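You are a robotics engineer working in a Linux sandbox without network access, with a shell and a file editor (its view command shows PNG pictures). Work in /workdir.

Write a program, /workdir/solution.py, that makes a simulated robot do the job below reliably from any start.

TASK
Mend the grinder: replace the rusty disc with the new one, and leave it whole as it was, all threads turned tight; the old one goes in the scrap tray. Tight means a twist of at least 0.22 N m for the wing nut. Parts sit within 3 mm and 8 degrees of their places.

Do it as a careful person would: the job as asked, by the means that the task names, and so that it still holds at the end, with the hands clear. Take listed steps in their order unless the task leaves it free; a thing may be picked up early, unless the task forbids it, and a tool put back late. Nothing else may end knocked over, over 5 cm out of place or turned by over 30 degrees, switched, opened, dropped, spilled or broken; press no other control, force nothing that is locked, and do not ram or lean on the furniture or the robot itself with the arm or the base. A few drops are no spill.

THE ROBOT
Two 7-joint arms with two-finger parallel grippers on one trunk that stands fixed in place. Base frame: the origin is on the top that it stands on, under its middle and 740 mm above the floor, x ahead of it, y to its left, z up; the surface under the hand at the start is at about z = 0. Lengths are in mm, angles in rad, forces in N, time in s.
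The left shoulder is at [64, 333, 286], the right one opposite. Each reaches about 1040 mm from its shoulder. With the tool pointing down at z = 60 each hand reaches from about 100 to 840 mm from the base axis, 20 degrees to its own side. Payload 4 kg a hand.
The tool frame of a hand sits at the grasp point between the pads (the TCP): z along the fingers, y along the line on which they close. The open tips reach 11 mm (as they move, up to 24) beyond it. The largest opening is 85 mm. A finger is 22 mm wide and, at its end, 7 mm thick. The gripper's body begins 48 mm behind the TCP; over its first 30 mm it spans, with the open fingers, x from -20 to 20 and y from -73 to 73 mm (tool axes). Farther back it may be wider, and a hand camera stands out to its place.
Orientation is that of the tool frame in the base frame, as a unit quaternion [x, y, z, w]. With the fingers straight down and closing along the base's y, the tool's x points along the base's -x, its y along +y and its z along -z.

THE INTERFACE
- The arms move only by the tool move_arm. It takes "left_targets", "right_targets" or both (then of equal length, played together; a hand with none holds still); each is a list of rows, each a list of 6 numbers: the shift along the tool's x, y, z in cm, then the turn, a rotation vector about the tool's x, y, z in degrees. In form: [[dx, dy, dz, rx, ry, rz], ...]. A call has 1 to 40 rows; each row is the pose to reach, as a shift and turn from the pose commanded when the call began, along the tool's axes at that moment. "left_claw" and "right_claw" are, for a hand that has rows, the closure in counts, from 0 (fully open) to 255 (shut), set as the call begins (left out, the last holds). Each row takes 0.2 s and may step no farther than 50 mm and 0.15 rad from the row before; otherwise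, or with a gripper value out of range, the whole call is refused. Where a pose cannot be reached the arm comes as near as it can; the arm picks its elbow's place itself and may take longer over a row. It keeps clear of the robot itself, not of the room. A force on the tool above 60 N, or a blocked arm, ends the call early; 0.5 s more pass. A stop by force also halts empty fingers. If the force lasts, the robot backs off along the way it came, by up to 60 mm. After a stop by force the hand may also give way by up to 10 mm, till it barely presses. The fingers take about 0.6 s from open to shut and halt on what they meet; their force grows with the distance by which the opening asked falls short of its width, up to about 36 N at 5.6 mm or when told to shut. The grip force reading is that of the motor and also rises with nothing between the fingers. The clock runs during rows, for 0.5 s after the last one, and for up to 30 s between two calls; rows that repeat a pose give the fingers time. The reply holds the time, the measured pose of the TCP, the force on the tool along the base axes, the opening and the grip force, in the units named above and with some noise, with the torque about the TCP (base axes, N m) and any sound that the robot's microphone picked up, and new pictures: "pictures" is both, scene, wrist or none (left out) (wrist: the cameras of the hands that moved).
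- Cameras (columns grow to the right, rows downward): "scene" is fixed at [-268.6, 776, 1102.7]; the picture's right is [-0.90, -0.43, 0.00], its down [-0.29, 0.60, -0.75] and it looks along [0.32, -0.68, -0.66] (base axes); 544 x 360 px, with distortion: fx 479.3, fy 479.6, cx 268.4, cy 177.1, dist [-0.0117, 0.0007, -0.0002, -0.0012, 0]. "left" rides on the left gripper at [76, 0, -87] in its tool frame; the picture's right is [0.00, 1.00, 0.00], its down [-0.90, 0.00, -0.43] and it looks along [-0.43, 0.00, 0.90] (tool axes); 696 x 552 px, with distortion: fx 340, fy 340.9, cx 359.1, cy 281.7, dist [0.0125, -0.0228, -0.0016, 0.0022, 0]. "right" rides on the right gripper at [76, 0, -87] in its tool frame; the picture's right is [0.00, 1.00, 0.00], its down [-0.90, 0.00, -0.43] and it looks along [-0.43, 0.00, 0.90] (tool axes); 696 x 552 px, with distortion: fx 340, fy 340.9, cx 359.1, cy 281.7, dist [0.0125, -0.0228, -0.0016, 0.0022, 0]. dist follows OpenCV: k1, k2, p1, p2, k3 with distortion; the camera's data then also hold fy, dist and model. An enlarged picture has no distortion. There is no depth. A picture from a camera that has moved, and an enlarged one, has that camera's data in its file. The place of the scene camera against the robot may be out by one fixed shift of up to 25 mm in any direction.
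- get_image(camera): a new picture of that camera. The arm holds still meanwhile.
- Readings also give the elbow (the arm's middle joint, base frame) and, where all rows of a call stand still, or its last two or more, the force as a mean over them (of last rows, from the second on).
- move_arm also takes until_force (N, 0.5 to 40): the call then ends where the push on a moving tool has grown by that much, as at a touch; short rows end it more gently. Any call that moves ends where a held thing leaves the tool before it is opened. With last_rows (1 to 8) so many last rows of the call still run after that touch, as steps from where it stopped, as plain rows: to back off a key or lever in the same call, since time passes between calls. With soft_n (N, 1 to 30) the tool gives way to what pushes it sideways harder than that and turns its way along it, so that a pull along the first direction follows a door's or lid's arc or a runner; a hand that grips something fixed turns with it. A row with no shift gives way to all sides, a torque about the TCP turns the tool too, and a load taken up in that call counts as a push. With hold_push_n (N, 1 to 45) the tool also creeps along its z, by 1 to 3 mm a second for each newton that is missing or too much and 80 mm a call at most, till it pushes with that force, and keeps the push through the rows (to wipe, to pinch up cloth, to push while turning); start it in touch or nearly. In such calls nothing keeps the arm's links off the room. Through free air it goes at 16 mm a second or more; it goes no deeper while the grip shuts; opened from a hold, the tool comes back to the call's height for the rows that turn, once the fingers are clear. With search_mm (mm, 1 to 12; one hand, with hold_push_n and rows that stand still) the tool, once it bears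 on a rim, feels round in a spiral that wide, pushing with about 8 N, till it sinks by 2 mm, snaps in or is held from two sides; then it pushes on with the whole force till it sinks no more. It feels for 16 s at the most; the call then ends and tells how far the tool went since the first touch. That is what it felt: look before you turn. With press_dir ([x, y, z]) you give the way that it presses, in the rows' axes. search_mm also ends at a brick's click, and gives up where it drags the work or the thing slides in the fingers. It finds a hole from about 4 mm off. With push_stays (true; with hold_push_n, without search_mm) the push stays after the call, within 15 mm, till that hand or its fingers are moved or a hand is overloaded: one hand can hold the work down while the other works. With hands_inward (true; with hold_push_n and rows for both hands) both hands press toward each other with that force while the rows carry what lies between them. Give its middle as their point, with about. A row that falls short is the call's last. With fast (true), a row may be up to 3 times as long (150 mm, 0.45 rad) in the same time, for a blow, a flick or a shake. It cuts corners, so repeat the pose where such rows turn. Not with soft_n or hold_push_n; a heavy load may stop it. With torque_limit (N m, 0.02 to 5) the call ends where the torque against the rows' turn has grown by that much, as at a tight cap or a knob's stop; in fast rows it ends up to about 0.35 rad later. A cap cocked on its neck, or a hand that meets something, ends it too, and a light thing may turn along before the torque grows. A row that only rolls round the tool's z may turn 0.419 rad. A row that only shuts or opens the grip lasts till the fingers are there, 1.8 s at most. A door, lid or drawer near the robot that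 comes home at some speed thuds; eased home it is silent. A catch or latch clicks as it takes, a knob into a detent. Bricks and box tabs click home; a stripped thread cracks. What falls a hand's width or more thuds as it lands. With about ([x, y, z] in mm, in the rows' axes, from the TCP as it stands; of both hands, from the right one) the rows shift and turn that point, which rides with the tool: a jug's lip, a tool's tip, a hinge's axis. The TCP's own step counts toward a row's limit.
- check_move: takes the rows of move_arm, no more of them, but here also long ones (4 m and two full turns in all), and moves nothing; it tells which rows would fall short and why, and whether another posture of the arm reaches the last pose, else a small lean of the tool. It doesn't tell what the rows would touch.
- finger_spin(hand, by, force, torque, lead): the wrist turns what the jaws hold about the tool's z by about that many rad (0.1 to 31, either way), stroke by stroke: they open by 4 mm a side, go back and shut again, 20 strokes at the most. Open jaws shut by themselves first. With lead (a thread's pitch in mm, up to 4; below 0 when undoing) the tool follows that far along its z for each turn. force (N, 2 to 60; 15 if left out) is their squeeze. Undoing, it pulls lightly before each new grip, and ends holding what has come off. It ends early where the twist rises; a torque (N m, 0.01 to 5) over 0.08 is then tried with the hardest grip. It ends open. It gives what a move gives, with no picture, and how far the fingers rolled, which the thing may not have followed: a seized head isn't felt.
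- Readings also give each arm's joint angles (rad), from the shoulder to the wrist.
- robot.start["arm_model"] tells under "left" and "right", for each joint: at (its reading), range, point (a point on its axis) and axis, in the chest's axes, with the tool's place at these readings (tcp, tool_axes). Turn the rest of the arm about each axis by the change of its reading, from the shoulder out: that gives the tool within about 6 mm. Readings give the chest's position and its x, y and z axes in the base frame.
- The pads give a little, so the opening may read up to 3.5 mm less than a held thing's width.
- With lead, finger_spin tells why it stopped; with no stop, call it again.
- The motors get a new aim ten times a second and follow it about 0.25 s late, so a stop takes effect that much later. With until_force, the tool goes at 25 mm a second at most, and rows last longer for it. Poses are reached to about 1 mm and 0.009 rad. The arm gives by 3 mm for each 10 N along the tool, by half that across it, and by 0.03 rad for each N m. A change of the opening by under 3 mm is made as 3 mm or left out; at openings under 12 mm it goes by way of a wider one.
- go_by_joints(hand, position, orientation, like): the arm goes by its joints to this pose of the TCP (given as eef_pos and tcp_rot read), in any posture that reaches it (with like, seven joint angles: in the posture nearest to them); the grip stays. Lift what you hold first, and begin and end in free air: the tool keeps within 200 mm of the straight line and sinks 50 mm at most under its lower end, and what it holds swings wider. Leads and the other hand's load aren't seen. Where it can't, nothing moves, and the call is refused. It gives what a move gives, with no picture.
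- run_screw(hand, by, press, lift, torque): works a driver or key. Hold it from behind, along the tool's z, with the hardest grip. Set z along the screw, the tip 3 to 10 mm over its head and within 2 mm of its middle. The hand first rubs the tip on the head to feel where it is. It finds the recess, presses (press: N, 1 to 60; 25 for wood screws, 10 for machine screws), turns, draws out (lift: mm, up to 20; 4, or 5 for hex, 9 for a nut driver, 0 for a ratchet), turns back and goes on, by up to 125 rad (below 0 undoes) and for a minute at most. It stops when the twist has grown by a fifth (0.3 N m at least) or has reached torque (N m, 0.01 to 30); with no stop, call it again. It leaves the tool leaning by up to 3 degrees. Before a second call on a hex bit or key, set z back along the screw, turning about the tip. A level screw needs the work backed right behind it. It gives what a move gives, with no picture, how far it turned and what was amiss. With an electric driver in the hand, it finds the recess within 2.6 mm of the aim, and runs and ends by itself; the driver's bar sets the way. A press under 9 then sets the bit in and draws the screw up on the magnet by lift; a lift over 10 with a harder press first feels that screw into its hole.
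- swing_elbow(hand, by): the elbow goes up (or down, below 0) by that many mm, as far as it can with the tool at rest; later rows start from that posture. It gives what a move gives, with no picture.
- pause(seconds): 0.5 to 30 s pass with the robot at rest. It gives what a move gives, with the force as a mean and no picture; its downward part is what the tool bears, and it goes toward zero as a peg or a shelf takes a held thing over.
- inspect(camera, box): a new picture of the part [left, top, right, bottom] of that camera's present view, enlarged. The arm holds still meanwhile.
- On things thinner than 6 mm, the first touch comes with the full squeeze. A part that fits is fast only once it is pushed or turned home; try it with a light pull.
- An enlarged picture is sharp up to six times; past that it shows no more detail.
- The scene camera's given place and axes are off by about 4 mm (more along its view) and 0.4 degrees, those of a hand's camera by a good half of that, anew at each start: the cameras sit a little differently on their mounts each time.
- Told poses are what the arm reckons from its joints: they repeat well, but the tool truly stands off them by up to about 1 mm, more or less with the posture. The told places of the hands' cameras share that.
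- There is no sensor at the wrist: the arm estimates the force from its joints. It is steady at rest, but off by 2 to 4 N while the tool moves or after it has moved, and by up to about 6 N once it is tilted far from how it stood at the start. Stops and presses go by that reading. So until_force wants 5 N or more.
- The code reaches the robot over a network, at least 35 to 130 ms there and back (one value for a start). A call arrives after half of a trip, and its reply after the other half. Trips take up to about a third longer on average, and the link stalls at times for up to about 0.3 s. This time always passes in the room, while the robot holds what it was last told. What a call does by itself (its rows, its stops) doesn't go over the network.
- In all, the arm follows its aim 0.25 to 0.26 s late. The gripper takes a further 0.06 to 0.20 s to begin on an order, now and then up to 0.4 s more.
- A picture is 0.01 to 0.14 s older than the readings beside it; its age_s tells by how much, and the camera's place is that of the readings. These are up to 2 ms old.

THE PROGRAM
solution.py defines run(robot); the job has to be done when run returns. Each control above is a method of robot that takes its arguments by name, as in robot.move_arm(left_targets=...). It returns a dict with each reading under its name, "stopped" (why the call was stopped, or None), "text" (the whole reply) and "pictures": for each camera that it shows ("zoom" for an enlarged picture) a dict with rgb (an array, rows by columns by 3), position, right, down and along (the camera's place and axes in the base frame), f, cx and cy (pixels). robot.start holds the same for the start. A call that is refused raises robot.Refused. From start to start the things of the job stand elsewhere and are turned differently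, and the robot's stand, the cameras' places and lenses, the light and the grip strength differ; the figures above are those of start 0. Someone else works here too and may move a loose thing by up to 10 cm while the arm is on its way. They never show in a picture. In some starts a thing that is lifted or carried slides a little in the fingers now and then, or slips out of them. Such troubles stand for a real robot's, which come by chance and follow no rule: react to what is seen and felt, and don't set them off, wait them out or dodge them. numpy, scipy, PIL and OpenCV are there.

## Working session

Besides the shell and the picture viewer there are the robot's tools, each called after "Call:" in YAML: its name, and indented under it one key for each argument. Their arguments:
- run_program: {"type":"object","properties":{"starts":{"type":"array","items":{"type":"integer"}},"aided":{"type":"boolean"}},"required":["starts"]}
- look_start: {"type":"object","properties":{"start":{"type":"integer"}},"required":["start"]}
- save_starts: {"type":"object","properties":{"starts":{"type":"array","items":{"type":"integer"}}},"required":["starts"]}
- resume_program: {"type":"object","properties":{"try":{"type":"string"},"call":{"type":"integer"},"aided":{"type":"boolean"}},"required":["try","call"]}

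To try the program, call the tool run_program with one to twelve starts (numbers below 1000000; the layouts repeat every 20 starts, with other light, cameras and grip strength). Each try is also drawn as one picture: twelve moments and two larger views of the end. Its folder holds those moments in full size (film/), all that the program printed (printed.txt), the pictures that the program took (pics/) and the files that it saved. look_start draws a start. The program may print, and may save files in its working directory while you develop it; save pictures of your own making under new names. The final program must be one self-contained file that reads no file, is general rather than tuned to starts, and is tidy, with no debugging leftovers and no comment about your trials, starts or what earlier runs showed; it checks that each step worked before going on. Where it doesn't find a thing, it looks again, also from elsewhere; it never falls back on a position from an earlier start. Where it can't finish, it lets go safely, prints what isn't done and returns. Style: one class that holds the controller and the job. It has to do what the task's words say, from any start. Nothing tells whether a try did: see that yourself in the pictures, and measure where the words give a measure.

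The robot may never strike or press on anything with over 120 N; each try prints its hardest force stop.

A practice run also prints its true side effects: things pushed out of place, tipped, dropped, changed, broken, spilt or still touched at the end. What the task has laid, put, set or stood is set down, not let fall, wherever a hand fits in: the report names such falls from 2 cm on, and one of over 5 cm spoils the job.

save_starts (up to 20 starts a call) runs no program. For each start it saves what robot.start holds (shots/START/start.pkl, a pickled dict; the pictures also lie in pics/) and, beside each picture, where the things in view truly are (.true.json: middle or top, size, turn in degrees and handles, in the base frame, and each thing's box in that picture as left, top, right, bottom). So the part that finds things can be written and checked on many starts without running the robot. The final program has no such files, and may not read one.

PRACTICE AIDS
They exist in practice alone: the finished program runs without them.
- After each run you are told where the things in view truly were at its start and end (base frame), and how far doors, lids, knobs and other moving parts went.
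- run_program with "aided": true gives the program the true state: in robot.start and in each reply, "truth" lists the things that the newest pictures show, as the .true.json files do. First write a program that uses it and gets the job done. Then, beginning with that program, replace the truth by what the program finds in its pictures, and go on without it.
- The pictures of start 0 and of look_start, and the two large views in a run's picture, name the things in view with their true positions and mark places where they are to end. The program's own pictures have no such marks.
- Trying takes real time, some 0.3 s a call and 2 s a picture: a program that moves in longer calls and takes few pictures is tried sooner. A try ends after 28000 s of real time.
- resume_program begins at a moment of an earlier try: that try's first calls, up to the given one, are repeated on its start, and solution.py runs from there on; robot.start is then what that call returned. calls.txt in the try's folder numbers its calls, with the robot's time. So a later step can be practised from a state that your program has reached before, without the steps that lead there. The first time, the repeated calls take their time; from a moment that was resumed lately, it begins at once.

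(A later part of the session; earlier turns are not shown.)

View /tmp/t.png

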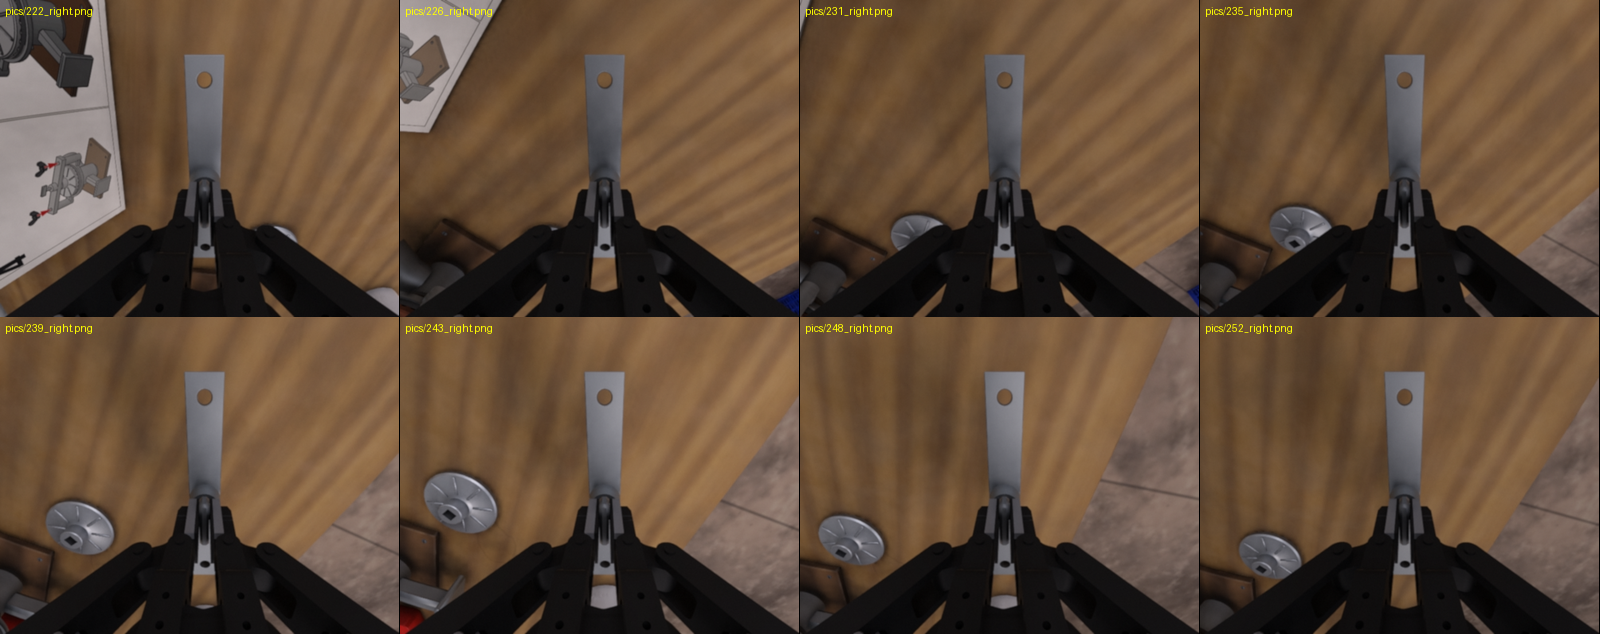

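```bash
cd /workdir && cat src/e_find.py
```

```text
    def calibrate(self, hand):
        """Find how a hand's camera really sits from the picture of its open finger pads."""
        if self.opening(hand) < OPEN - 1:
            self.follow([self.aim[hand]], OPEN, hand)
        view = self.make_view(self.robot.get_image(camera=hand)["pictures"][hand])
        told = np.linalg.inv(self.hand_pose(hand) @ FLIP) @ view["camera"]
        view["camera"] = told
        pads = self.fit([view], pad_shape(), np.eye(4), (2, 2, 2, 0.25, 0.25, 0.25), 6, pivot=told[:3, 3])
        if self.support([view], pad_shape(), pads) < 0.6:
            pads = np.eye(4)
        self.mount[hand] = np.linalg.inv(pads) @ told
        self.correction[hand] = np.linalg.inv(told) @ self.mount[hand]

    def carried(self):
        """The thing in the hand as a list of (shape, pose)."""
        return [(self.held["shape"], self.held_pose())] if self.held else []

    def picture(self, picture, camera):
        """A view in which the working hand's load hides what lies behind it."""
        view = self.make_view(picture, camera)
        if camera == self.hand:
            view["blockers"] += self.carried()
        return view

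    def look(self, camera=None):
        """A whole picture, sorted by colour; what it shows of the bench goes into the map."""
        camera = camera or self.hand
        view = self.picture(self.robot.get_image(camera=camera)["pictures"][camera], camera)
        self.sort_colours(view, camera)
        if camera in HANDS:
            self.carve(view)
        return view

    def close_up(self, points):
        """An enlarged picture of these points from the working hand."""
        whole = self.robot.start["pictures"][self.hand]
        lens = {"camera": self.hand_pose() @ FLIP @ self.mount[self.hand],
                "matrix": np.array([[whole["f"], 0, whole["cx"]], [0, whole["f"], whole["cy"]]])}
        pixels, size = self.project(lens, points)[0], np.array(whole["rgb"].shape[1::-1])
        low, high = np.clip(pixels.min(axis=0) - 12, 0, size), np.clip(pixels.max(axis=0) + 12, 0, size)
        extent = size * np.clip(np.max((high - low) / size), 1 / 6, 1)
        low = np.clip((low + high - extent) / 2, 0, size - extent)
        reply = self.robot.inspect(camera=self.hand, box=[int(edge) for edge in (*low, *low + extent)])
        return self.picture(reply["pictures"]["zoom"], self.hand)

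    def sort_colours(self, view, camera):
        """Tell wood, metal, rust and red apart by their tint against the bench's own."""
        logs = np.log(cv2.GaussianBlur(view["rgb"], (0, 0), 0.8) + 4)
        tints = np.stack([logs[..., 0] - logs[..., 1], logs[..., 1] - logs[..., 2], logs.mean(axis=2)])
        like_wood = (np.abs(tints[0] - 0.3) < 0.2) & (np.abs(tints[1] - 0.5) < 0.2) & (tints[2] > 3.7)
        if like_wood.sum() > self.wood.get(camera, (0,))[0]:
            self.wood[camera] = like_wood.sum(), np.median(tints[:, like_wood], axis=1)
        wood_tint = self.wood[camera][1] if camera in self.wood else np.array([0.28, 0.42, 4.6])
        red, yellow, light = tints - wood_tint[:, None, None]
        colours = {"wood": (np.abs(red) < 0.09) & (yellow > -0.11) & (yellow < 0.25) & (light > -1.1),
                   "metal": (red < -0.13) & (yellow < -0.21) & (light > -2.0),
                   "rust": (red > 0.15) & (red < 0.55) & (yellow < 0.02) & (yellow > -0.4),
                   "red": red > 0.6}
        colours["plain"] = ~colours["metal"] & ~colours["rust"]
        colours["not red"] = ~colours["red"]
        for name, mask in (("bench", colours["wood"]), ("low", ~colours["metal"] & (light > -1.1))):
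            colours[name] = ndimage.binary_erosion(ndimage.binary_opening(mask, iterations=6), iterations=2)
        view["colours"], view["depths"] = colours, self.depths(view, view["blockers"])

    def depths(self, view, things):
        """How far the camera sees, pixel by pixel, before one of these (shape, pose) things."""
        height, width = view["rgb"].shape[:2]
        rows, columns = np.mgrid[2:height:4, 2:width:4]
        rays = np.c_[columns.ravel(), rows.ravel(), np.ones(rows.size)] @ np.linalg.inv(view["matrix"]).T
        shares = self.cover(view["camera"][:3, 3], moved(view["camera"], FAR * rays), things)
        depths = ndimage.minimum_filter(FAR * (1 - shares).reshape(rows.shape), 3)
        return cv2.resize(depths, (width, height), interpolation=cv2.INTER_NEAREST)

    def behind(self, view, things):
        """The view with these (shape, pose) things known to be in it."""
        return {**view, "depths": np.minimum(view["depths"], self.depths(view, things) + 6)}

    def read(self, view, image, points):
        """An image's values where the view shows these points, and which of them it shows at all."""
        pixels, depth = self.project(view, points)
        pixels = np.round(pixels).astype(int)
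        shown = np.all((pixels >= 0) & (pixels < image.shape[::-1]), axis=-1)
        pixels[~shown] = 0
        shown &= depth < view["depths"][pixels[..., 1], pixels[..., 0]]
        return image[pixels[..., 1], pixels[..., 0]] * shown, shown

    def shows(self, view, colour, points):
        return self.read(view, view["colours"][colour], points)

    # ------------------------------------------------------------ the map of the bench

    def carve(self, view):
        """Space is free wherever a picture shows bench behind it or, higher up, floor or tray."""
        for layer, z in enumerate(LAYERS):
            bare, inside = self.shows(view, "bench" if z < 90 else "low",
                                      np.dstack([self.ground, np.full(CELLS, z)]))
            self.seen[..., layer] |= inside
            self.free[..., layer] |= bare
        self.draw_map()

    def draw_map(self):
        """How high the unknown things stand, where nothing hangs over the bench, how far its edges are.

        What seems to stand low beside a known thing is taken for a stain.
        """
        known = [(post, 120) for post in self.posts]
        known += [(thing["pose"][:2, 3], thing["radius"] + 20) for thing in (self.grinder, self.tray, *self.parts)
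                  if thing["pose"] is not None and not thing["lost"]]
        self.clutter = np.where(self.free.any(axis=2), LAYERS[self.free.argmax(axis=2)] - LAYERS[0], 1000.0)
        for point, radius in known:
            distance = distances(self.ground, point)
            self.clutter[(distance < radius) | (distance < 110) & (self.clutter < 110)] = 0
        tall = ndimage.binary_opening((self.clutter > 100) & self.seen[..., 0], iterations=2)
        roofed = ndimage.binary_opening(np.any(self.seen & ~self.free, axis=2))
        self.covered = ~self.free[..., 0] | roofed & ndimage.binary_dilation(tall, iterations=12)
        bench = np.zeros(CELLS, np.uint8)
        bare = np.vstack([np.argwhere(ndimage.binary_opening(self.free[..., 0], iterations=2)),
                          *(self.cells_of(ring(60, 0, *post)) for post in self.posts)])
        cv2.fillConvexPoly(bench, cv2.convexHull(bare[:, ::-1].astype(np.int32)), 1)
        self.margins = CELL * ndimage.distance_transform_edt(bench)

    # ------------------------------------------------------------ finding things

    def spot(self, view, part, near=None, besides=()):
        """Where a whole picture shows this thing lying on a floor: (quality, pose)."""
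        def match(colour, points):
            right, shown = self.shows(view, colour, places[:, None] + points)
            return right.sum(axis=1) / np.maximum(shown.sum(axis=1), 0.7 * len(points))

        others = self.obstacles(part)
        view = self.behind(view, self.metalwork(part))
        step = np.clip(part["radius"] / 8, 3, 7)
        low, high = CORNER, CORNER + CELL * np.array(CELLS)
        if near is not None:
            low, high = near[:2, 3] - 150, near[:2, 3] + 150
        places = np.stack(np.meshgrid(np.arange(low[0], high[0], step), np.arange(low[1], high[1], step),
                                      [0.0]), axis=-1).reshape(-1, 3)
        places = places[self.on_map(self.margins, places) > 0]
        for point, distance in [(post, 55) for post in self.posts] + [(pose[:2, 3], 20) for pose in besides]:
            places = places[distances(places[:, :2], point) > distance]
        if part["seat"] is not None:
            places[:, 2] = self.floor_level(places)
        (colour, inner), (around, outer) = part["marks"]
        core = inner[np.argsort(np.linalg.norm(inner[:, :2], axis=1))[:8]]
        places = places[np.max([match(colour, moved(pose_at(yaw=yaw), core)) for yaw in (0, 60, 120)], axis=0) > 0.24]
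        turns = [(pose_at(yaw=yaw), rest) for rest in part["rests"]
                 for yaw in range(0, 360 if tilt_of(rest) else 180, 10 if part["period"] == 180 else 360)]
        scores = np.array([match(colour, moved(turn @ rest, inner)) * match(around, moved(turn, outer))
                           for turn, rest in turns])
        best = 0.0, None
        for _ in range(8):
            if not scores.size or scores.max() < max(0.35, best[0]):
                break
            row, index = np.unravel_index(scores.argmax(), scores.shape)
            guess = turns[row][0] @ turns[row][1]
            pose = self.fit([view], part["shape"], shifted(guess, *places[index]),
                            (8, 8, 0.3, 0.1, 0.1, 8), 1.5 * step, others)
            quality = scores.max() * self.support([view], part["shape"], pose, others, 0.8)
            best = max(best, (quality * (0.9 if tilt_of(guess) else 1), pose), key=first_of)
            alike = [min(angle_between(guess, turn @ rest @ pose_at(yaw=yaw)) for yaw in (0, 180)) < 35
                     for turn, rest in turns]
            scores[np.ix_(alike, distances(places, places[index]) < part["radius"] / 2)] = 0
        return best

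    def best_turn(self, views, part, pose, others=()):
        """The pose turned about its axis so that it matches the pictures best."""
        turns = [pose @ pose_at(yaw=yaw) for yaw in np.arange(0, part["period"], 6)]
        return max(turns, key=lambda turn: self.support(views, part["shape"], turn, others, 0.7))

    def best_fit(self, views, part, guesses, spread):
        """(support, pose) for that of the guesses which the pictures bear out best once it is fitted."""
        shape, others, found = part["shape"], self.obstacles(part), []
        for guess in guesses:
            pose = self.fit(views, shape, guess, spread, 4, others)
            if part["kind"] == "disc":
                pose = self.fit(views, shape, self.best_turn(views, part, pose, others), spread, 2, others)
            found.append((self.support(views, shape, pose, others, 0.5), pose))
        return max(found, key=first_of)

    def sight(self, part, needed=0.47):
        """Measure a loose thing closely where it was, or else on a floor near there."""
        def measure(pose, others):
            return self.best_fit([self.close_up(moved(pose, shape["points"]))], part, [pose, *others], ON_A_PLANE)

        shape = part["shape"]
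        found = measure(part["pose"], [])
        if found[0] < 0.72:
            quality, pose = self.spot(self.look(), part, part["pose"])
            if quality > 0.15:
                middle = moved(pose, part["marks"][0][1]).mean(axis=0)
                place = pose_at(*middle[:2], lowest(shape, pose), yaw_of(pose))
                rests = [place @ turn @ rest for rest in part["rests"] for turn in headings(0, 180)]
                found = max(found, measure(pose, rests), key=first_of)
        if found[0] < needed:
            return False
        alike = [found[1] @ turn for turn in headings(*range(0, 360, part["period"]))]
        part["pose"] = min(alike, key=lambda other: angle_between(other, part["pose"]))
        return True

    def assembly(self):
        """The grinder's frame with the disc and bridge that are on it now, in its own frame."""
        return union((self.frame, np.eye(4)), *[(part["shape"], part["seat"]) for part in self.parts
                                                if part["mounted"] and part["kind"] != "nut"])

    def place_grinder(self, pose):
        """Keep the grinder's pose, and with it those of the parts on it."""
        self.grinder["pose"] = pose_at(*pose[:2, 3], 0, yaw_of(pose))
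        for part in self.parts:
            if part["mounted"] and part["kind"] == "nut" and part["pose"] is not None:
                part["pose"] = pose_at(*self.seat_of(part)[:2, 3], part["pose"][2, 3], yaw_of(part["pose"]))
            elif part["mounted"]:
                part["pose"] = self.seat_of(part)

    def sight_grinder(self, focus, radius):
        """Measure the grinder anew, as the working hand sees it round this pose."""
        shape = self.assembly()
        others = [(nut["shape"], nut["pose"]) for nut in self.nuts if nut["mounted"]]
        view = self.close_up(moved(focus, turned([(radius, -10), (radius, 25)], sides=12)))
        pose = self.fit([view], shape, self.grinder["pose"], (1.5, 1.5, 0.3, 0.05, 0.05, 0.4), 4, others,
                        pivot=focus[:3, 3])
        if self.support([view], shape, pose, others, 0.5) < 0.4:
            raise RuntimeError("the grinder does not look as it should")
        self.place_grinder(pose)
        return view

    def sight_nut(self, nut):
        """Measure how high a nut sits on its stud and how it is turned. False if it is not there."""
        view = self.sight_grinder(self.seat_of(nut), 45)
        others = [(self.assembly(), self.grinder["pose"])]
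        pose = self.fit([view], nut["shape"], self.best_turn([view], nut, nut["pose"], others),
                        (0.3, 0.3, 3, 0.2, 0.2, 6), 3, others)
        if self.support([view], nut["shape"], pose, others, 0.5) < 0.45:
            return False
        nut["pose"] = pose_at(*self.seat_of(nut)[:2, 3], max(NUT_Z, pose[2, 3]), yaw_of(pose))
        return True

    def check_grasp(self, spread=None, reach=6):
        """Measure how the held part lies in the fingers, where it may have slid or swung. False if unsure."""
        part = self.held
        spread = spread or ((3, 0.5, 3, 1, 8, 8) if part["straight"] else ANYHOW)
        view = self.close_up(moved(self.held_pose(), part["shape"]["points"]))
        view["camera"], view["blockers"] = FLIP @ self.mount[self.hand], [(view["blockers"][0][0], FLIP)]
        pivot = pose_at(z=-tip_reach(self.opening()) + 8)
        best, whole = (0.0, None), len(self.outline(view, part["shape"], part["grasp"])) + 1
        changes = [np.eye(4), pose_at(z=-6), pose_at(yaw=20), pose_at(yaw=-20)]
        for change in changes + [pose_at(z=-2, pitch=s * angle) for angle in range(20, 101, 20) for s in (1, -1)]:
            guess = pivot @ change @ np.linalg.inv(pivot) @ part["grasp"]
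            grasp = self.fit([view], part["shape"], guess, spread, reach, pivot=pivot[:3, 3])
            shown = min(1, 1.3 * len(self.outline(view, part["shape"], grasp)) / whole)
            support = shown * self.support([view], part["shape"], grasp, slack=0.5)
            if support > best[0] + 0.06:
                best = support, grasp
            if best[0] > 0.76:
                break
        if best[0] > 0.4:
            part["grasp"] = best[1]
        return best[0] > 0.4

    def survey(self):
        """Find the grinder, the new disc and the tray, and map the room; the funnel faces its wall."""
        for hand in HANDS:
            self.calibrate(hand)
        views = [self.look(hand) for hand in HANDS]
        for hand in HANDS:
            side = np.sign(self.twist(hand))
            for twist in (50 * side, -70 * side):
                poses = self.rolled(self.aim[hand], twist - self.twist(hand))
                if self.reachable(hand, poses):
                    self.follow(poses, hand=hand)
                    views.append(self.look(hand))
        for thing in (self.grinder, self.new, self.tray):
            quality, pose = self.best_spot(views, thing)
            if quality > 0.33:
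                thing["pose"] = pose
            else:
                self.search(thing)
                views.append(self.look())
            if thing is self.grinder:
                pose = self.fit(views, thing["shape"], thing["pose"], (4, 4, 0.3, 0.05, 0.05, 3), 8)
                self.place_grinder(max(pose, pose @ pose_at(yaw=180), key=lambda way: self.support(
                    views, self.stand, way, [(thing["shape"], way)], 1.0)))
                backward = self.grinder["pose"][:2, 1]
                self.wall = np.r_[-backward, np.max(self.ground[self.margins > 0] @ backward) + CELL]
        self.draw_map()
        self.hand = None
        self.hand = self.hands_for([thing["pose"][:2, 3] for thing in (self.grinder, self.new, self.tray)])[0]

    def best_spot(self, views, thing, besides=()):
        return max([(0.0, None)] + [self.spot(view, thing, besides=besides) for view in views], key=first_of)

    def stand_at(self, point, poses):
        """Take a hand to the cheapest that it reaches of the (cost, pose) that poses(hand) gives."""
        for hand in self.hands_for([point]):
            option = self.choose(hand, [(cost, [pose]) for cost, pose in poses(hand)], limit=8)
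            if option:
                self.hand = hand
                self.travel(option[1][0], None if self.held else OPEN)
                return True
        return False

    def eye_on(self, thing, pose):
        """Bring a hand's camera to where it sees a thing at this pose, past whatever stands near."""
        points = moved(pose, thing["shape"]["points"][::25])

        def poses(hand):
            for back in (0, 60, 120):
                for yaw in range(0, 360, 30):
                    place = moved(pose_at(*pose[:3, 3], yaw), [-back, 0, 0])
                    level = max(place[2] + 90 + thing["radius"], self.safe_levels(hand, place[None])[0])
                    stand = pose_at(*place[:2], level, yaw)
                    eye = (stand @ FLIP @ self.mount[hand])[:3, 3]
                    blind = np.mean(self.cover(eye, points, self.obstacles(thing) + [(self.trunk, np.eye(4))]) > 0)
                    yield 400 * blind + 0.2 * back + 0.3 * level, stand

        return self.stand_at(pose[:2, 3], poses)

    # ------------------------------------------------------------ looking for what is missing

    def likely_space(self, views, part, corner):
        """For the cells of a box: how well the pictures bear out that the part fills each, and
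        how far each is from what could carry it."""
        cells = corner + VOXEL * np.stack(np.meshgrid(*map(np.arange, VOXELS), indexing="ij"), axis=-1).reshape(-1, 3)
        right, shown = sum(np.array(self.shows(view, part["marks"][0][0], cells), float) for view in views)
        solid = cells[:, 2] < self.floor_level(cells)
        for shape, pose in self.obstacles(part):
            points = moved(np.linalg.inv(pose), cells)
            for body, planes in zip(shape["bodies"], shape["planes"]):
                index = np.flatnonzero(np.all((points >= body.min(axis=0)) & (points <= body.max(axis=0)), axis=1))
                solid[index] |= np.all(points[index] @ planes[:, :3].T + planes[:, 3] < 0, axis=1)
        return ((~solid * (right + 0.25) / (shown + 0.5)).reshape(VOXELS),
                VOXEL * ndimage.distance_transform_edt(~solid.reshape(VOXELS)))

    def grain(self, view, others):
        """The doubled direction of the edge at each pixel, as a complex number; known edges count less."""
        rgb = cv2.GaussianBlur(view["rgb"], (0, 0), 0.8)
        slope = cv2.Sobel(rgb, -1, 0, 1) - 1j * cv2.Sobel(rgb, -1, 1, 0)
        grain = np.mean(slope ** 2, axis=2) / (20 + 0.5 * rgb.mean(axis=2)) ** 2
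        known = np.zeros(grain.shape, bool)
        for shape, pose in others:
            points = moved(pose, shape["points"][self.outline(view, shape, pose, others)])
            columns, rows = np.round(self.project(view, points)[0]).astype(int).T
            known[rows, columns] = True
        return grain / (np.abs(grain) + 0.1) * np.where(ndimage.binary_dilation(known, iterations=2), 0.4, 1)

    def along_grain(self, views, grains, shape, poses):
        """How well a shape's sharp edges run along those of the pictures, for each of many poses."""
        edges = np.flatnonzero(shape["sharp"])
        edges = edges[::len(edges) // 70 + 1]
        points = moved_by_each(poses, shape["points"][edges])
        ahead = moved_by_each(poses, shape["points"][edges] + shape["tangents"][edges])
        found, total = 0.0, 0.5 * len(edges)
        for view, grain in zip(views, grains):
            sight = ((view["camera"][:3, 3] - poses[:, None, :3, 3]) @ poses[:, :3, :3])[:, 0]
            facing = np.maximum(sight @ shape["one"][edges].T, sight @ shape["other"][edges].T) > 0
            values, shown = self.read(view, grain, points)
            along = (self.project(view, ahead)[0] - self.project(view, points)[0]) @ [1, 1j] + 1e-9
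            weights = facing * shown * np.abs(along)
            found = found + np.sum(weights * np.clip(np.real(values * np.conj(along) / along), -0.3, 1), axis=1)
            total = total + weights.sum(axis=1)
        return found / total

    def hunt(self, views, part, centre):
        """Where several views of one place show a part, however it lies or leans: (quality, pose).

        Many poses are drawn where the colours allow the part; the best climb onto the edges.
        """
        def filling(poses):
            cells = np.round((moved_by_each(poses, inner) - corner) / VOXEL).astype(np.int16)
            return likely[tuple(np.moveaxis(np.clip(cells, 0, np.array(VOXELS, np.int16) - 1), -1, 0))].mean(axis=1)

        def rate(poses):
            return np.concatenate([np.sqrt(filling(some)) * self.along_grain(views, blurred, shape, some)
                                   for some in np.array_split(poses, len(poses) // 2000 + 1)])

        shape, inner, others = part["shape"], part["marks"][0][1], self.obstacles(part)
        views = [self.behind(view, others) for view in views]
        corner = np.array([*centre[:2] - VOXEL * (VOXELS[0] // 2), -VOXEL])
        likely, aloft = self.likely_space(views, part, corner)
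        allowed = (likely > 0.6) & (aloft < 0.75 * part["radius"])
        if not allowed.any():
            return 0.0, None
        random, odds = np.random.default_rng(0), 1 / (ndimage.uniform_filter(allowed * 1.0, 15)[allowed] + 0.01)
        lying = np.array([turn @ rest for rest in part["rests"] + part["rests"][:1] for turn in headings(*range(360))])
        drawn = []
        for _ in range(10):
            poses = random.choice(lying, 50000)
            poses[::2, :3, :3] = Rotation.from_quat(random.normal(size=(25000, 4))).as_matrix()
            cells = random.choice(np.argwhere(allowed), 50000, p=odds / odds.sum()) + random.uniform(-0.5, 0.5, (50000, 3))
            poses[:, :3, 3] = corner + VOXEL * cells - poses[:, :3, :3] @ inner.mean(axis=0)
            drawn.append(poses[np.argsort(-np.minimum(filling(poses), 0.7), kind="stable")[:10000]])
        poses, grains = np.concatenate(drawn), [self.grain(view, others) for view in views]
        levers = np.maximum(np.ptp(inner, axis=0)[[1, 0, 0]] / 2, 10)
        for blur, count, tries in ((3.2, 4000, 8), (2.4, 1200, 16), (1.7, 300, 30), (1.2, 80, 40)):
            blurred = [ndimage.gaussian_filter(grain, blur) * (1 + 0.5 * blur) for grain in grains]
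            poses = poses[np.argsort(-rate(poses))[:count]]
            scores = rate(poses)
            for _ in range(tries):
                steps = random.normal(size=(2, count, 3)) * blur * random.uniform(0.1, 1.3, (count, 1))
                nudged = poses.copy()
                nudged[:, :3, :3] = poses[:, :3, :3] @ Rotation.from_rotvec(steps[0] / levers).as_matrix()
                nudged[:, :3, 3] += steps[1]
                rated = rate(nudged)
                poses[rated > scores], scores = nudged[rated > scores], np.maximum(rated, scores)
        poses, found = poses[np.argsort(-scores)], []
        while len(poses) and len(found) < 6:
            support, pose = self.best_fit(views, part, poses[:1], ANYHOW)
            points = moved(pose, shape["points"])
            afloat = np.min(points[:, 2] - self.floor_level(points))
            gap = min(gap_between(shape, pose, others), afloat)
            quality = support * min(1, rate(pose[None])[0] / 0.36) * (1 - 0.04 * max(0, abs(gap + 1) - 4))
            found.append((quality, shifted(pose, z=-afloat) if abs(afloat) < 4 else pose))
            axes = moved_by_each(poses, np.array([[0, 0, 0], [0, 0, 20.0]]))
            poses = poses[np.abs(axes - axes[0]).max(axis=(1, 2)) > 4]
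        return max(found, key=first_of)

    def look_round(self, centre):
        """Enlarged pictures of the room round this point, from all sides that a hand reaches."""
        def poses(hand):
            for radius in (110, 55):
                place = moved(pose_at(*centre, side), [-radius, 0, 170])
                level = max(place[2], self.safe_levels(hand, place[None])[0])
                for yaw in (0, -25, 25):
                    yield abs(yaw) + level - radius, pose_at(*place[:2], level, side + yaw)

        views, outward = [], bearing(self.base[self.hand], centre)
        for side in outward + 30 + 60 * np.arange(6):
            if self.stand_at(centre[:2], poses):
                views.append(self.close_up(centre + turned([(135, -40), (135, 70)])))
                self.sort_colours(views[-1], self.hand)
        return views

    def outlooks(self, centre):
        """Points over the bench to look from, one after the other, the first near this point."""
        points = self.ground[self.margins > 150]
        points = points[(points[:, 0] > 150) & (np.linalg.norm(points, axis=1) < 750)]
        for post in self.posts:
            points = points[distances(points, post) > 240]
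        while len(points):
            point = points[distances(points, centre).argmin()]
            points = points[distances(points, point) > 200]
            yield point

    def leads(self, thing, centre):
        """(pose, support needed) for where a thing seems to be, as the hands look ever farther from this point."""
        def nook():
            place = nooks.pop(0)
            views = self.look_round(place) if thing["seat"] is not None else []
            quality, pose = self.hunt(views, thing, place) if len(views) > 1 else (0.0, None)
            return [(pose, 0.47)] if quality > 0.43 else []

        nooks = [known["pose"][:3, 3] + [0, 0, z] for known, z in ((self.grinder, 100), (self.tray, 20))
                 if known["pose"] is not None]
        points, tried = list(self.outlooks(centre))[:6], []
        if nooks and np.linalg.norm(nooks[0][:2] - centre) < 150:
            yield from nook()
        for point in points:
            views = [self.look() for twist in (-120, 0, 120)
                     if self.stand_at(point, lambda hand: [(0.0, self.twisted(hand, (*point, 380), twist))])]
            for _ in range(3):
                quality, pose = self.best_spot(views, thing, tried)
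                if quality < 0.2:
                    break
                tried.append(pose)
                yield pose, 0.47 if thing["seat"] is None else 0.7
                if quality > 0.3:
                    nooks.insert(0, np.array([*pose[:2, 3], 30]))
                    yield from nook()
            if nooks:
                yield from nook()
        nooks += [np.array([*point, 60]) for point in points]
        while nooks:
            yield from nook()

    def search(self, thing):
        """Look all over the bench for a thing, and go close to whatever looks like it."""
        last, thing["lost"] = thing["pose"], True
        hints = [last if last is not None else self.spot(self.look("scene"), thing)[1], self.grinder["pose"]]
        centre = next((hint[:2, 3] for hint in hints if hint is not None), (300, 0))
        for pose, needed in self.leads(thing, centre):
            thing["pose"] = pose
            if self.eye_on(thing, pose) and self.sight(thing, needed):
                thing["lost"] = False
                return self.draw_map()
            thing["pose"] = last
        raise LookupError(f"could not find the {thing['name']}")
```

```bash
cd /workdir && cat src/d_vision.py; cat dev/lab.py; cat runs/034_start204/pics/231_right.json
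```

```text
    # ------------------------------------------------------------ pictures

    def make_view(self, picture, hand=None):
        """An undistorted picture with its camera; a hand's camera gets its calibration."""
        rgb = np.ascontiguousarray(picture["rgb"])
        matrix = np.array([[picture["f"], 0, picture["cx"]],
                           [0, picture.get("fy", picture["f"]), picture["cy"]], [0, 0, 1]])
        if "dist" in picture:
            rgb = cv2.undistort(rgb, matrix, np.array(picture["dist"], float))
        camera = np.eye(4)
        axes = np.c_[picture["right"], picture["down"], picture["along"]]
        camera[:3, :3] = Rotation.from_matrix(axes).as_matrix()
        camera[:3, 3] = picture["position"]
        view = {"rgb": rgb.astype(np.float32), "matrix": matrix, "camera": camera, "blockers": []}
        if hand in self.mount:
            view["camera"] = camera @ self.correction[hand]
            view["tool"] = view["camera"] @ np.linalg.inv(self.mount[hand])
            planes = [ConvexHull(body).equations for body in gripper_bodies(self.opening(hand))]
            view["blockers"] = [({"planes": planes}, view["tool"])]
        return view

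    @staticmethod
    def project(view, points):
        """Pixels and depths of points of the base frame."""
        local = (np.asarray(points, float) - view["camera"][:3, 3]) @ view["camera"][:3, :3]
        depth = np.maximum(local[..., 2], 1e-3)
        return (local[..., :2] / depth[..., None] * np.diag(view["matrix"])[:2]
                + view["matrix"][:2, 2]), depth

    @staticmethod
    def cover(eye, points, things):
        """What share of each point's way to the eye lies behind one of the (shape, pose) things."""
        result = np.zeros(len(points))
        for shape, pose in things:
            back = np.linalg.inv(pose)
            start = moved(back, points)
            ray = moved(back, eye) - start
            for planes in shape["planes"]:
                height = start @ planes[:, :3].T + planes[:, 3] + 0.1
                slope = ray @ planes[:, :3].T
                cut = -height / np.where(np.abs(slope) < 1e-9, 1e-9, slope)
                enter = np.where(slope < 0, cut, 0).max(axis=1)
                leave = np.where(slope >= 0, cut, 1).min(axis=1)
                result = np.maximum(result, leave * (enter < leave))
        return result

    def outline(self, view, shape, pose, others=()):
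        """Indices of the model's edge samples that this view shows."""
        eye = view["camera"][:3, 3]
        sight = moved(np.linalg.inv(pose), eye) - shape["points"]
        one = np.sum(sight * shape["one"], axis=1) >= 0
        other = np.sum(sight * shape["other"], axis=1) >= 0
        points = moved(pose, shape["points"])
        pixels, _ = self.project(view, points)
        inside = np.all((pixels > 3) & (pixels < np.array(view["rgb"].shape[1::-1]) - 4), axis=1)
        index = np.flatnonzero(inside & ((one != other) | (shape["sharp"] & one)))
        return index[self.cover(eye, points[index], [(shape, pose), *others, *view["blockers"]]) == 0]

    def edge_search(self, view, shape, pose, reach, others=()):
        """For each visible edge sample, the picture's edges that cross its normal within reach."""
        index = self.outline(view, shape, pose, others)
        if len(index) < 8:
            return None
        points = moved(pose, shape["points"][index])
        pixels, depth = self.project(view, points)
        along = self.project(view, points + 0.1 * shape["tangents"][index] @ pose[:3, :3].T)[0] - pixels
        scale = view["matrix"][0, 0] / depth
        length = np.linalg.norm(along, axis=1) + 1e-9
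        along /= length[:, None]
        normal = along[:, ::-1] * [1, -1]
        span = max(reach * np.median(scale), 3.0)
        stride = max(0.5, span / 24)
        steps = np.arange(-np.ceil(span / stride) - 3, np.ceil(span / stride) + 4) * stride
        profile = 0
        for side in np.array([-1.0, -0.5, 0.0, 0.5, 1.0]) * max(1.0, 0.3 * np.median(scale)):
            at = (pixels + side * along)[:, None] + steps[None, :, None] * normal[:, None]
            at = at.astype(np.float32)
            profile = profile + cv2.remap(view["rgb"], at[..., 0], at[..., 1], cv2.INTER_LINEAR,
                                          borderMode=cv2.BORDER_REPLICATE) / 5
        blur = max(1.0, 0.9 / stride)
        slope = ndimage.gaussian_filter1d(profile, blur, axis=1, order=1, mode="nearest") * blur * 2.5
        grey = slope.mean(axis=2, keepdims=True)
        contrast = np.sqrt(grey[..., 0] ** 2 + 4 * np.mean((slope - grey) ** 2, axis=2))
        contrast /= 20 + 0.5 * profile.mean(axis=(1, 2))[:, None]
        before, here, after = contrast[:, :-2], contrast[:, 1:-1], contrast[:, 2:]
        peak = (here > before) & (here >= after) & (here > 0.04)
        offset = steps[1:-1] + stride * 0.5 * (before - after) / np.minimum(before - 2 * here + after, -1e-6) * peak
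        return {"view": view, "points": shape["points"][index], "pixels": pixels, "normal": normal,
                "scale": scale, "offset": offset, "strength": peak * here / (here + 0.25),
                "weights": shape["weights"][index] * np.minimum(1, length / scale * 10)}

    def support(self, views, shape, pose, others=(), slack=0.35):
        """Share (0 to 1) of the model's visible edges that the pictures bear out."""
        found = total = 0.0
        for view in views:
            seen = self.edge_search(view, shape, pose, 3 * slack, others)
            if seen is not None:
                width = np.maximum(slack * seen["scale"], 0.8)[:, None]
                match = np.minimum(1, 2.5 * seen["strength"]) * np.exp(-0.5 * (seen["offset"] / width) ** 2)
                found += seen["weights"] @ match.max(axis=1)
                total += seen["weights"].sum()
        return found / total if total else 0.0

    def fit(self, views, shape, pose, spread, reach=4.0, others=(), pivot=None):
        """Move a model onto the pictures' edges.

        spread says how far it may be off: mm along and degrees about the base axes.
        """
        spread = np.array(spread, float) * np.r_[1, 1, 1, np.radians([1, 1, 1])]
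        pivot = pose[:3, 3] if pivot is None else pivot
        start, change = pose, np.zeros(6)

        def changed(by):
            motion = np.eye(4)
            motion[:3, :3] = Rotation.from_rotvec(by[3:] * spread[3:]).as_matrix()
            motion[:3, 3] = pivot + by[:3] * spread[:3] - motion[:3, :3] @ pivot
            return motion @ start

        def across(seen, at):
            pixels = self.project(seen["view"], moved(at, seen["points"]))[0]
            return np.sum((pixels - seen["pixels"]) * seen["normal"], axis=1)

        while reach > 0.3:
            searches = [self.edge_search(view, shape, pose, reach, others) for view in views]
            searches = [seen for seen in searches if seen is not None]
            nudged = [changed(change + 0.01 * axis) for axis in np.eye(6)]
            slopes = [np.stack([across(seen, at) for at in nudged], axis=1) / 0.01 for seen in searches]
            step = np.zeros(6)
            for width in reach * np.array([0.5, 0.5, 0.4, 0.4, 0.3, 0.3]):
                normal_matrix, pull = np.eye(6), -(change + step)
                for seen, slope in zip(searches, slopes):
                    sigma = np.maximum(width * seen["scale"], 0.6)
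                    miss = seen["offset"] - (slope @ step)[:, None]
                    belief = seen["strength"] ** 2 * np.exp(-0.5 * (miss / sigma[:, None]) ** 2)
                    belief /= belief.sum(axis=1, keepdims=True) + 0.04
                    weights = 0.3 * seen["weights"] / sigma ** 2
                    normal_matrix += slope.T @ (slope * (weights * belief.sum(axis=1))[:, None])
                    pull += slope.T @ (weights * np.sum(belief * miss, axis=1))
                step += np.linalg.solve(normal_matrix, pull)
            change += step
            pose = changed(change)
            reach *= 0.65
        return pose

import pickle,glob,json,sys,time,os
src=''.join(open(f).read() for f in sorted(glob.glob('/workdir/src/*.py')))
exec(src)
np.set_printoptions(precision=2,suppress=True,linewidth=200)
def load(f): return pickle.load(open(f,'rb'))
class Fake:
    def __init__(s,d): s.start=d
    def get_image(s,camera): return {'pictures':{camera:s.start['pictures'][camera]}}
def mender(start):
    m=GrinderMender(Fake(load(f'/workdir/shots/{start}/start.pkl')))
    for h in HANDS: m.calibrate(h)
    return m
def truth(start):
    T={}
    for c in ('scene','left','right'):
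        for t in json.load(open(f'/workdir/shots/{start}/pics/000_{c}.true.json'))['things']:
            if 'centre' in t: T[t['name']]=t
            else: T.setdefault(t['name'],dict(t,centre=t['top']))
    return T
def draw(v,view,things,k=1.0,gain=1.0):
    im=np.clip(view['rgb'][...,::-1]*gain,0,255).astype(np.uint8); im=cv2.resize(im,None,fx=k,fy=k,interpolation=cv2.INTER_CUBIC)
    for i,(sh,po) in enumerate(things):
        idx=v.outline(view,sh,po,[t for j,t in enumerate(things) if j!=i])
        px,_=v.project(view,moved(po,sh['points'][idx]))
        for q in (px+0.5)*k-0.5: cv2.circle(im,(int(q[0]*16),int(q[1]*16)),16,[(0,255,0),(255,0,255),(0,255,255),(255,255,0),(0,0,255)][i%5],-1,cv2.LINE_AA,4)
    return im
def sheet(ims,cols,f='/workdir/dev/t.png'):
    H=max(i.shape[0] for i in ims);W=max(i.shape[1] for i in ims)
    out=np.zeros((H*((len(ims)+cols-1)//cols),W*cols,3),np.uint8)
    for n,i in enumerate(ims): out[n//cols*H:n//cols*H+i.shape[0],n%cols*W:n%cols*W+i.shape[1]]=i
    cv2.imwrite(f,out)
def six(T): return np.r_[T[:3,3],np.degrees(Rotation.from_matrix(T[:3,:3]).as_rotvec())]
def replay(run,n,start=None):
    """mender + view for saved picture n of a run"""
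    picture,hand,state,mount,corr=load(f'/workdir/runs/{run}/p{n:04d}.pkl')
    m=GrinderMender(Fake(load('/workdir/shots/0/start.pkl')))
    m.state=state; m.mount=mount; m.correction=corr; m.hand=hand
    m.margins=np.full(CELLS,200.)
    v=m.make_view(picture,hand)
    return m,v
def classes(v):
    c=v['colours']; out=np.zeros(v['rgb'].shape,np.uint8)
    for k,col in (('wood',(60,140,60)),('metal',(220,220,220)),('rust',(0,160,255)),('red',(0,0,255))): out[c[k]]=col
    out[~v['clear']]//=3
    return out
{"position": [554.4, -388.4, 222.9], "right": [-0.1163, -0.9932, 0.0048], "down": [-0.8953, 0.107, 0.4324], "along": [-0.43, 0.046, -0.9016], "f": 340.0, "cx": 359.1, "cy": 281.7, "fy": 340.9, "dist": [0.0125, -0.0228, -0.0016, 0.0022, 0], "model": "radial", "age_s": 0.039}
```

```bash
cd /workdir && cat src/a_head.py src/b_models.py
```

```text
"""Mend the hand grinder: swap its rusty disc for the new one and build it up again.

Lengths are in mm and angles in degrees. A pose is a 4 x 4 matrix in the base frame.
A part's frame lies in the middle of its foot, with z up and x along its length.
A hand's frame lies at the TCP, with z toward the wrist and x the way that its camera looks.
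"""
import contextlib
import functools
import itertools

import cv2
import numpy as np
from scipy import ndimage
from scipy.spatial import ConvexHull
from scipy.spatial.transform import Rotation


# ---------------------------------------------------------------- geometry

def pose_at(x=0.0, y=0.0, z=0.0, yaw=0.0, roll=0.0, pitch=0.0):
    pose = np.eye(4)
    pose[:3, :3] = Rotation.from_euler("xyz", [roll, pitch, yaw], degrees=True).as_matrix()
    pose[:3, 3] = x, y, z
    return pose


def moved(pose, points):
    return np.asarray(points, float) @ pose[:3, :3].T + pose[:3, 3]


def moved_by_each(poses, points):
    return points @ poses[:, :3, :3].transpose(0, 2, 1) + poses[:, None, :3, 3]


def shifted(pose, x=0.0, y=0.0, z=0.0):
    return pose_at(x, y, z) @ pose


def yaw_of(pose):
    return float(np.degrees(np.arctan2(pose[1, 0], pose[0, 0])))


def tilt_of(pose):
    return float(np.degrees(np.arccos(np.clip(pose[2, 2], -1, 1))))


def wrapped(angle, period=360.0):
    return (angle + period / 2) % period - period / 2


def levelled(pose):
    """The upright pose at the same place and heading."""
    return pose_at(*pose[:3, 3], yaw_of(pose))


def backed(pose, by):
    return pose @ pose_at(z=by)


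def swung(pose, centre, angle):
    """The pose turned about the upright through this point."""
    return pose_at(*centre[:2], yaw=angle) @ shifted(pose, -centre[0], -centre[1])


def bearing(start, end):
    return float(np.degrees(np.arctan2(end[1] - start[1], end[0] - start[0])))


def apart(one, other):
    """Level distance between two poses."""
    return float(np.linalg.norm(one[:2, 3] - other[:2, 3]))


def distances(points, point):
    return np.linalg.norm(np.asarray(points) - point, axis=-1)


def angle_between(one, other):
    return float(np.degrees(Rotation.from_matrix(one[:3, :3].T @ other[:3, :3]).magnitude()))


def first_of(option):
    return option[0]


def glide(start, end, step=45.0):
    """Poses along the straight way from start to end, spaced as the arm's rows need them."""
    turn = Rotation.from_matrix(start[:3, :3].T @ end[:3, :3]).as_rotvec()
    shift = end[:3, 3] - start[:3, 3]
    count = int(max(1, np.ceil(np.linalg.norm(shift) / step), np.ceil(np.linalg.norm(turn) / 0.14)))
    poses = []
    for share in np.arange(1, count + 1) / count:
        pose = shifted(start, *shift * share)
        pose[:3, :3] = start[:3, :3] @ Rotation.from_rotvec(turn * share).as_matrix()
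        poses.append(pose)
    return poses


def ring(radius, z, x=0.0, y=0.0, sides=32):
    a = np.arange(sides) * 2 * np.pi / sides
    return np.c_[x + radius * np.cos(a), y + radius * np.sin(a), np.full(sides, float(z))]


def square(side, z):
    return np.array([[1, 1, 0], [-1, 1, 0], [-1, -1, 0], [1, -1, 0]]) * side / 2 + [0, 0, z]


def turned(profile, x=0.0, y=0.0, sides=32):
    """Corners of a body of revolution from its (radius, z) profile."""
    return np.vstack([ring(r, z, x, y, sides) for r, z in profile])


def block(xs, ys, zs):
    return np.array([[x, y, z] for x in xs for y in ys for z in zs], float)


def make_shape(bodies, loops=(), lines=(), spacing=1.5):
    """Edge model of a part: convex bodies, rims of holes in its top or its foot, and plain lines."""
    edges, planes = [], []
    for corners in bodies:
        hull = ConvexHull(corners)
        planes.append(np.unique(np.round(hull.equations, 6), axis=0))
        normals = hull.equations[:, :3]
        for face, neighbours in enumerate(hull.neighbors):
            for k, other in enumerate(neighbours):
                if other > face and normals[face] @ normals[other] < 0.9999:
                    a, b = corners[np.delete(hull.simplices[face], k)]
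                    edges.append((a, b, normals[face], normals[other],
                                  normals[face] @ normals[other] < 0.8, 1.0))
    for loop in loops:
        face = np.array([0, 0, np.sign(loop[0, 2] - 1)])
        edges += [(a, b, face, face, True, 2.0) for a, b in zip(loop, np.roll(loop, -1, axis=0))]
    edges += [(np.array(a, float), np.array(b, float), np.zeros(3), np.zeros(3), True, 1.0) for a, b in lines]
    samples = []
    for a, b, one, other, sharp, weight in edges:
        length = np.linalg.norm(b - a)
        count = max(1, round(length / spacing))
        for k in range(count):
            samples.append([*(a + (b - a) * (k + 0.5) / count), *(b - a) / length, *one, *other,
                            sharp, weight * length / count])
    samples = np.array(samples)
    return {"bodies": list(bodies), "planes": planes, "points": samples[:, :3],
            "tangents": samples[:, 3:6], "one": samples[:, 6:9], "other": samples[:, 9:12],
            "sharp": samples[:, 12] > 0, "weights": samples[:, 13]}


def lowest(shape, pose):
    return float(moved(pose, np.vstack(shape["bodies"]))[:, 2].min())


def topmost(shape, pose):
    return float(moved(pose, np.vstack(shape["bodies"]))[:, 2].max())


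def grounded(shape, pose):
    """The pose raised or lowered till the shape just rests on the bench."""
    return shifted(pose, z=-lowest(shape, pose))


def gap_between(shape, pose, things, enough=30.0):
    """Least distance from a shape to the (shape, pose) things; below 0 where they overlap."""
    least = enough
    for other, place in things:
        relative = np.linalg.inv(place) @ pose
        for edges, solid, motion in ((shape, other, relative), (other, shape, np.linalg.inv(relative))):
            points = moved(motion, edges["points"])
            for body, planes in zip(solid["bodies"], solid["planes"]):
                margin = max(least, 0)
                near = np.all((points > body.min(axis=0) - margin) & (points < body.max(axis=0) + margin), axis=1)
                if near.any():
                    least = min(least, (points[near] @ planes[:, :3].T + planes[:, 3]).max(axis=1).min())
    return float(least)


def union(*things):
    """One shape made of several (shape, pose) things."""
    whole = {key: [] for key in things[0][0]}
    for shape, pose in things:
        turn = pose[:3, :3].T
        whole["bodies"] += [moved(pose, body) for body in shape["bodies"]]
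        whole["planes"] += [planes @ np.linalg.inv(pose) for planes in shape["planes"]]
        whole["points"].append(moved(pose, shape["points"]))
        for key in ("tangents", "one", "other"):
            whole[key].append(shape[key] @ turn)
        for key in ("sharp", "weights"):
            whole[key].append(shape[key])
    return {key: value if key in ("bodies", "planes") else np.concatenate(value)
            for key, value in whole.items()}


# ---------------------------------------------------------------- the parts

STUD_X = 72.0
STUD_TOP = 151.0
SHAFT_TOP = 122.2
DISC_Z = 100.0
BRIDGE_Z = 130.0
NUT_Z = 141.0
PITCH = 1.25
NUT_WIDTH = 16.3
NUT_GRIP = 26.0
PLATE_TOP = 12.0
TRAY_FLOOR = 4.0
FLIP = np.diag([-1.0, 1.0, -1.0, 1.0])


def nut_shape():
    wing = [(6.2, 3.0), (8.5, 1.0), (18.9, 10.5), (20.9, 13.9), (20.2, 19.4), (18.2, 21.5),
            (11.0, 20.5), (6.2, 10.0)]
    wings = [np.array([[s * x, y, z] for x, z in wing for y in (-1.8, 1.8)]) for s in (1, -1)]
    return make_shape([turned([(8.4, 0), (7.9, 10.1)])] + wings, [ring(4.4, 10.1)], spacing=1.0)


def bridge_shape():
    bar = block((-86, 86), (-12, 12), (0, 11))
    boss = turned([(11.5, 11), (10, 22)])
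    stem = turned([(3.9, 22), (3.9, 36)], sides=16)
    handle = np.vstack([block((-16, 16), (-1.5, 1.5), (35.7, 44.3)),
                        block((-14.3, 14.3), (-3.2, 3.2), (35.7, 44.3)),
                        block((-14.3, 14.3), (-1.5, 1.5), (34, 46))])
    return make_shape([bar, boss, stem, handle], [ring(4.8, 11, s * STUD_X) for s in (1, -1)])


def disc_shape():
    plate = turned([(47.5, 0.5), (47.5, 7.5), (15, 13.4)], sides=64)
    return make_shape([plate, turned([(15, 13.4), (15, 28)], sides=48)], [square(12.9, 28), square(12.9, 0.5)])


def frame_shape():
    """The grinder without its disc, bridge and nuts."""
    bodies = [turned([(48, 93), (48, DISC_Z)], sides=64), turned([(53, 93.2), (53, 93.4)], sides=64),
              np.vstack([square(11.8, DISC_Z), square(11.8, 119.2), square(8.5, SHAFT_TOP)])]
    for x in (STUD_X, -STUD_X):
        bodies.append(turned([(11, 80.5), (11, BRIDGE_Z)], x))
        bodies.append(turned([(3.9, BRIDGE_Z), (3.9, STUD_TOP - 1.4), (3, STUD_TOP)], x, sides=24))
    return make_shape(bodies)


def stand_shape():
    """What carries the grinder's frame: the column, with the funnel on one side and the leg on the other."""
    funnel = moved(pose_at(z=49, roll=-90), turned([(18, 25), (36, 83)]))
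    return make_shape([turned([(28, PLATE_TOP), (28, 85)]), turned([(53, 85), (53, 93)]), funnel,
                       block((-STUD_X, STUD_X), (-10, 10), (81, 92)), block((-14, 14), (-103, -25), (38, 60)),
                       block((-27, 27), (-113, -103), (20, 79))], spacing=3.0)


def slab_shape(x, y, top):
    return make_shape([block((-x, x), (-y, y), (top - 10, top))], spacing=x / 25)


def tray_shape():
    walls = [block((s * 82, s * 85), (-70, 70), (0, 40)) for s in (1, -1)]
    walls += [block((-80, 80), (s * 72, s * 75), (0, 40)) for s in (1, -1)]
    return make_shape(walls, spacing=4.0)


def pad_shape(inner=42.5, face=(44.0, 49.0), root=-26.5, tip=11.0, lip=(10.0, 8.9)):
    """Straight edges of the fully open finger pads, in the tool frame."""
    lines = []
    for s in (1, -1):
        lines += [((11, s * face[0], root + 1), (11, s * face[0], tip - 6)),
                  ((11, s * face[1], root + 1), (11, s * face[1], tip - 6)),
                  ((11, s * (face[0] + 0.7), root), (11, s * (face[1] - 0.7), root)),
                  ((-11, s * inner, root + 4), (-11, s * inner, tip - 7)),
                  ((-5, s * inner, tip), (5, s * inner, tip)),
                  ((lip[0], s * (inner + 1.5), lip[1]), (lip[0], s * (face[1] - 0.7), lip[1]))]
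    return make_shape([], lines=lines, spacing=0.8)


def tip_reach(opening):
    """How far the finger tips stand beyond the TCP at this opening."""
    return 24.35 - 57.15 + np.sqrt(57.15 ** 2 - (opening / 2 - 5.8) ** 2)


def opening_for(width):
    """How far the fingers open to pass a thing of this width."""
    return max(AJAR, round(width + 22))


def gripper_bodies(opening):
    """Convex hulls of the fingers and what they hang on, in the tool frame."""
    half, tip = opening / 2, tip_reach(opening)
    bodies = [block((-22, 22), (-40, 40), (-97, -48))]
    for s in (1, -1):
        pad = np.vstack([block((-11, 11), (s * half, s * (half + 7.5)), (tip - 38, tip - 4)),
                         block((-7, 7), (s * half, s * (half + 7.5)), (tip,))])
        back = block((-8, 8), (s * (half + 7), s * (half + 14)), (tip - 38, tip - 8))
        link = np.vstack([block((-15, 15), (s * (half + 2), s * (half + 20)), (tip - 48, tip - 35)),
                          block((-20, 20), (s * 6, s * 45), (-95, -62)),
                          block((-14, 14), (s * (half + 34),), (tip - 55,)),
                          block((-14, 14), (s * (half * 0.4 + 57),), (-88,))])
        bodies += [pad, back, link]
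    return bodies


@functools.cache
def hand_shape(opening):
    """The gripper with its camera and the wrist, in the hand's frame."""
    bodies = [turned([(41, -97), (48, -350)], sides=12), block((-57, -35), (-18, 18), (-122, -84)),
              block((35, 95), (-14, 14), (-120, -83)), block((35, 78), (-45, 45), (-168, -130))]
    return make_shape([moved(FLIP, body) for body in bodies + gripper_bodies(opening)], spacing=6.0)
```

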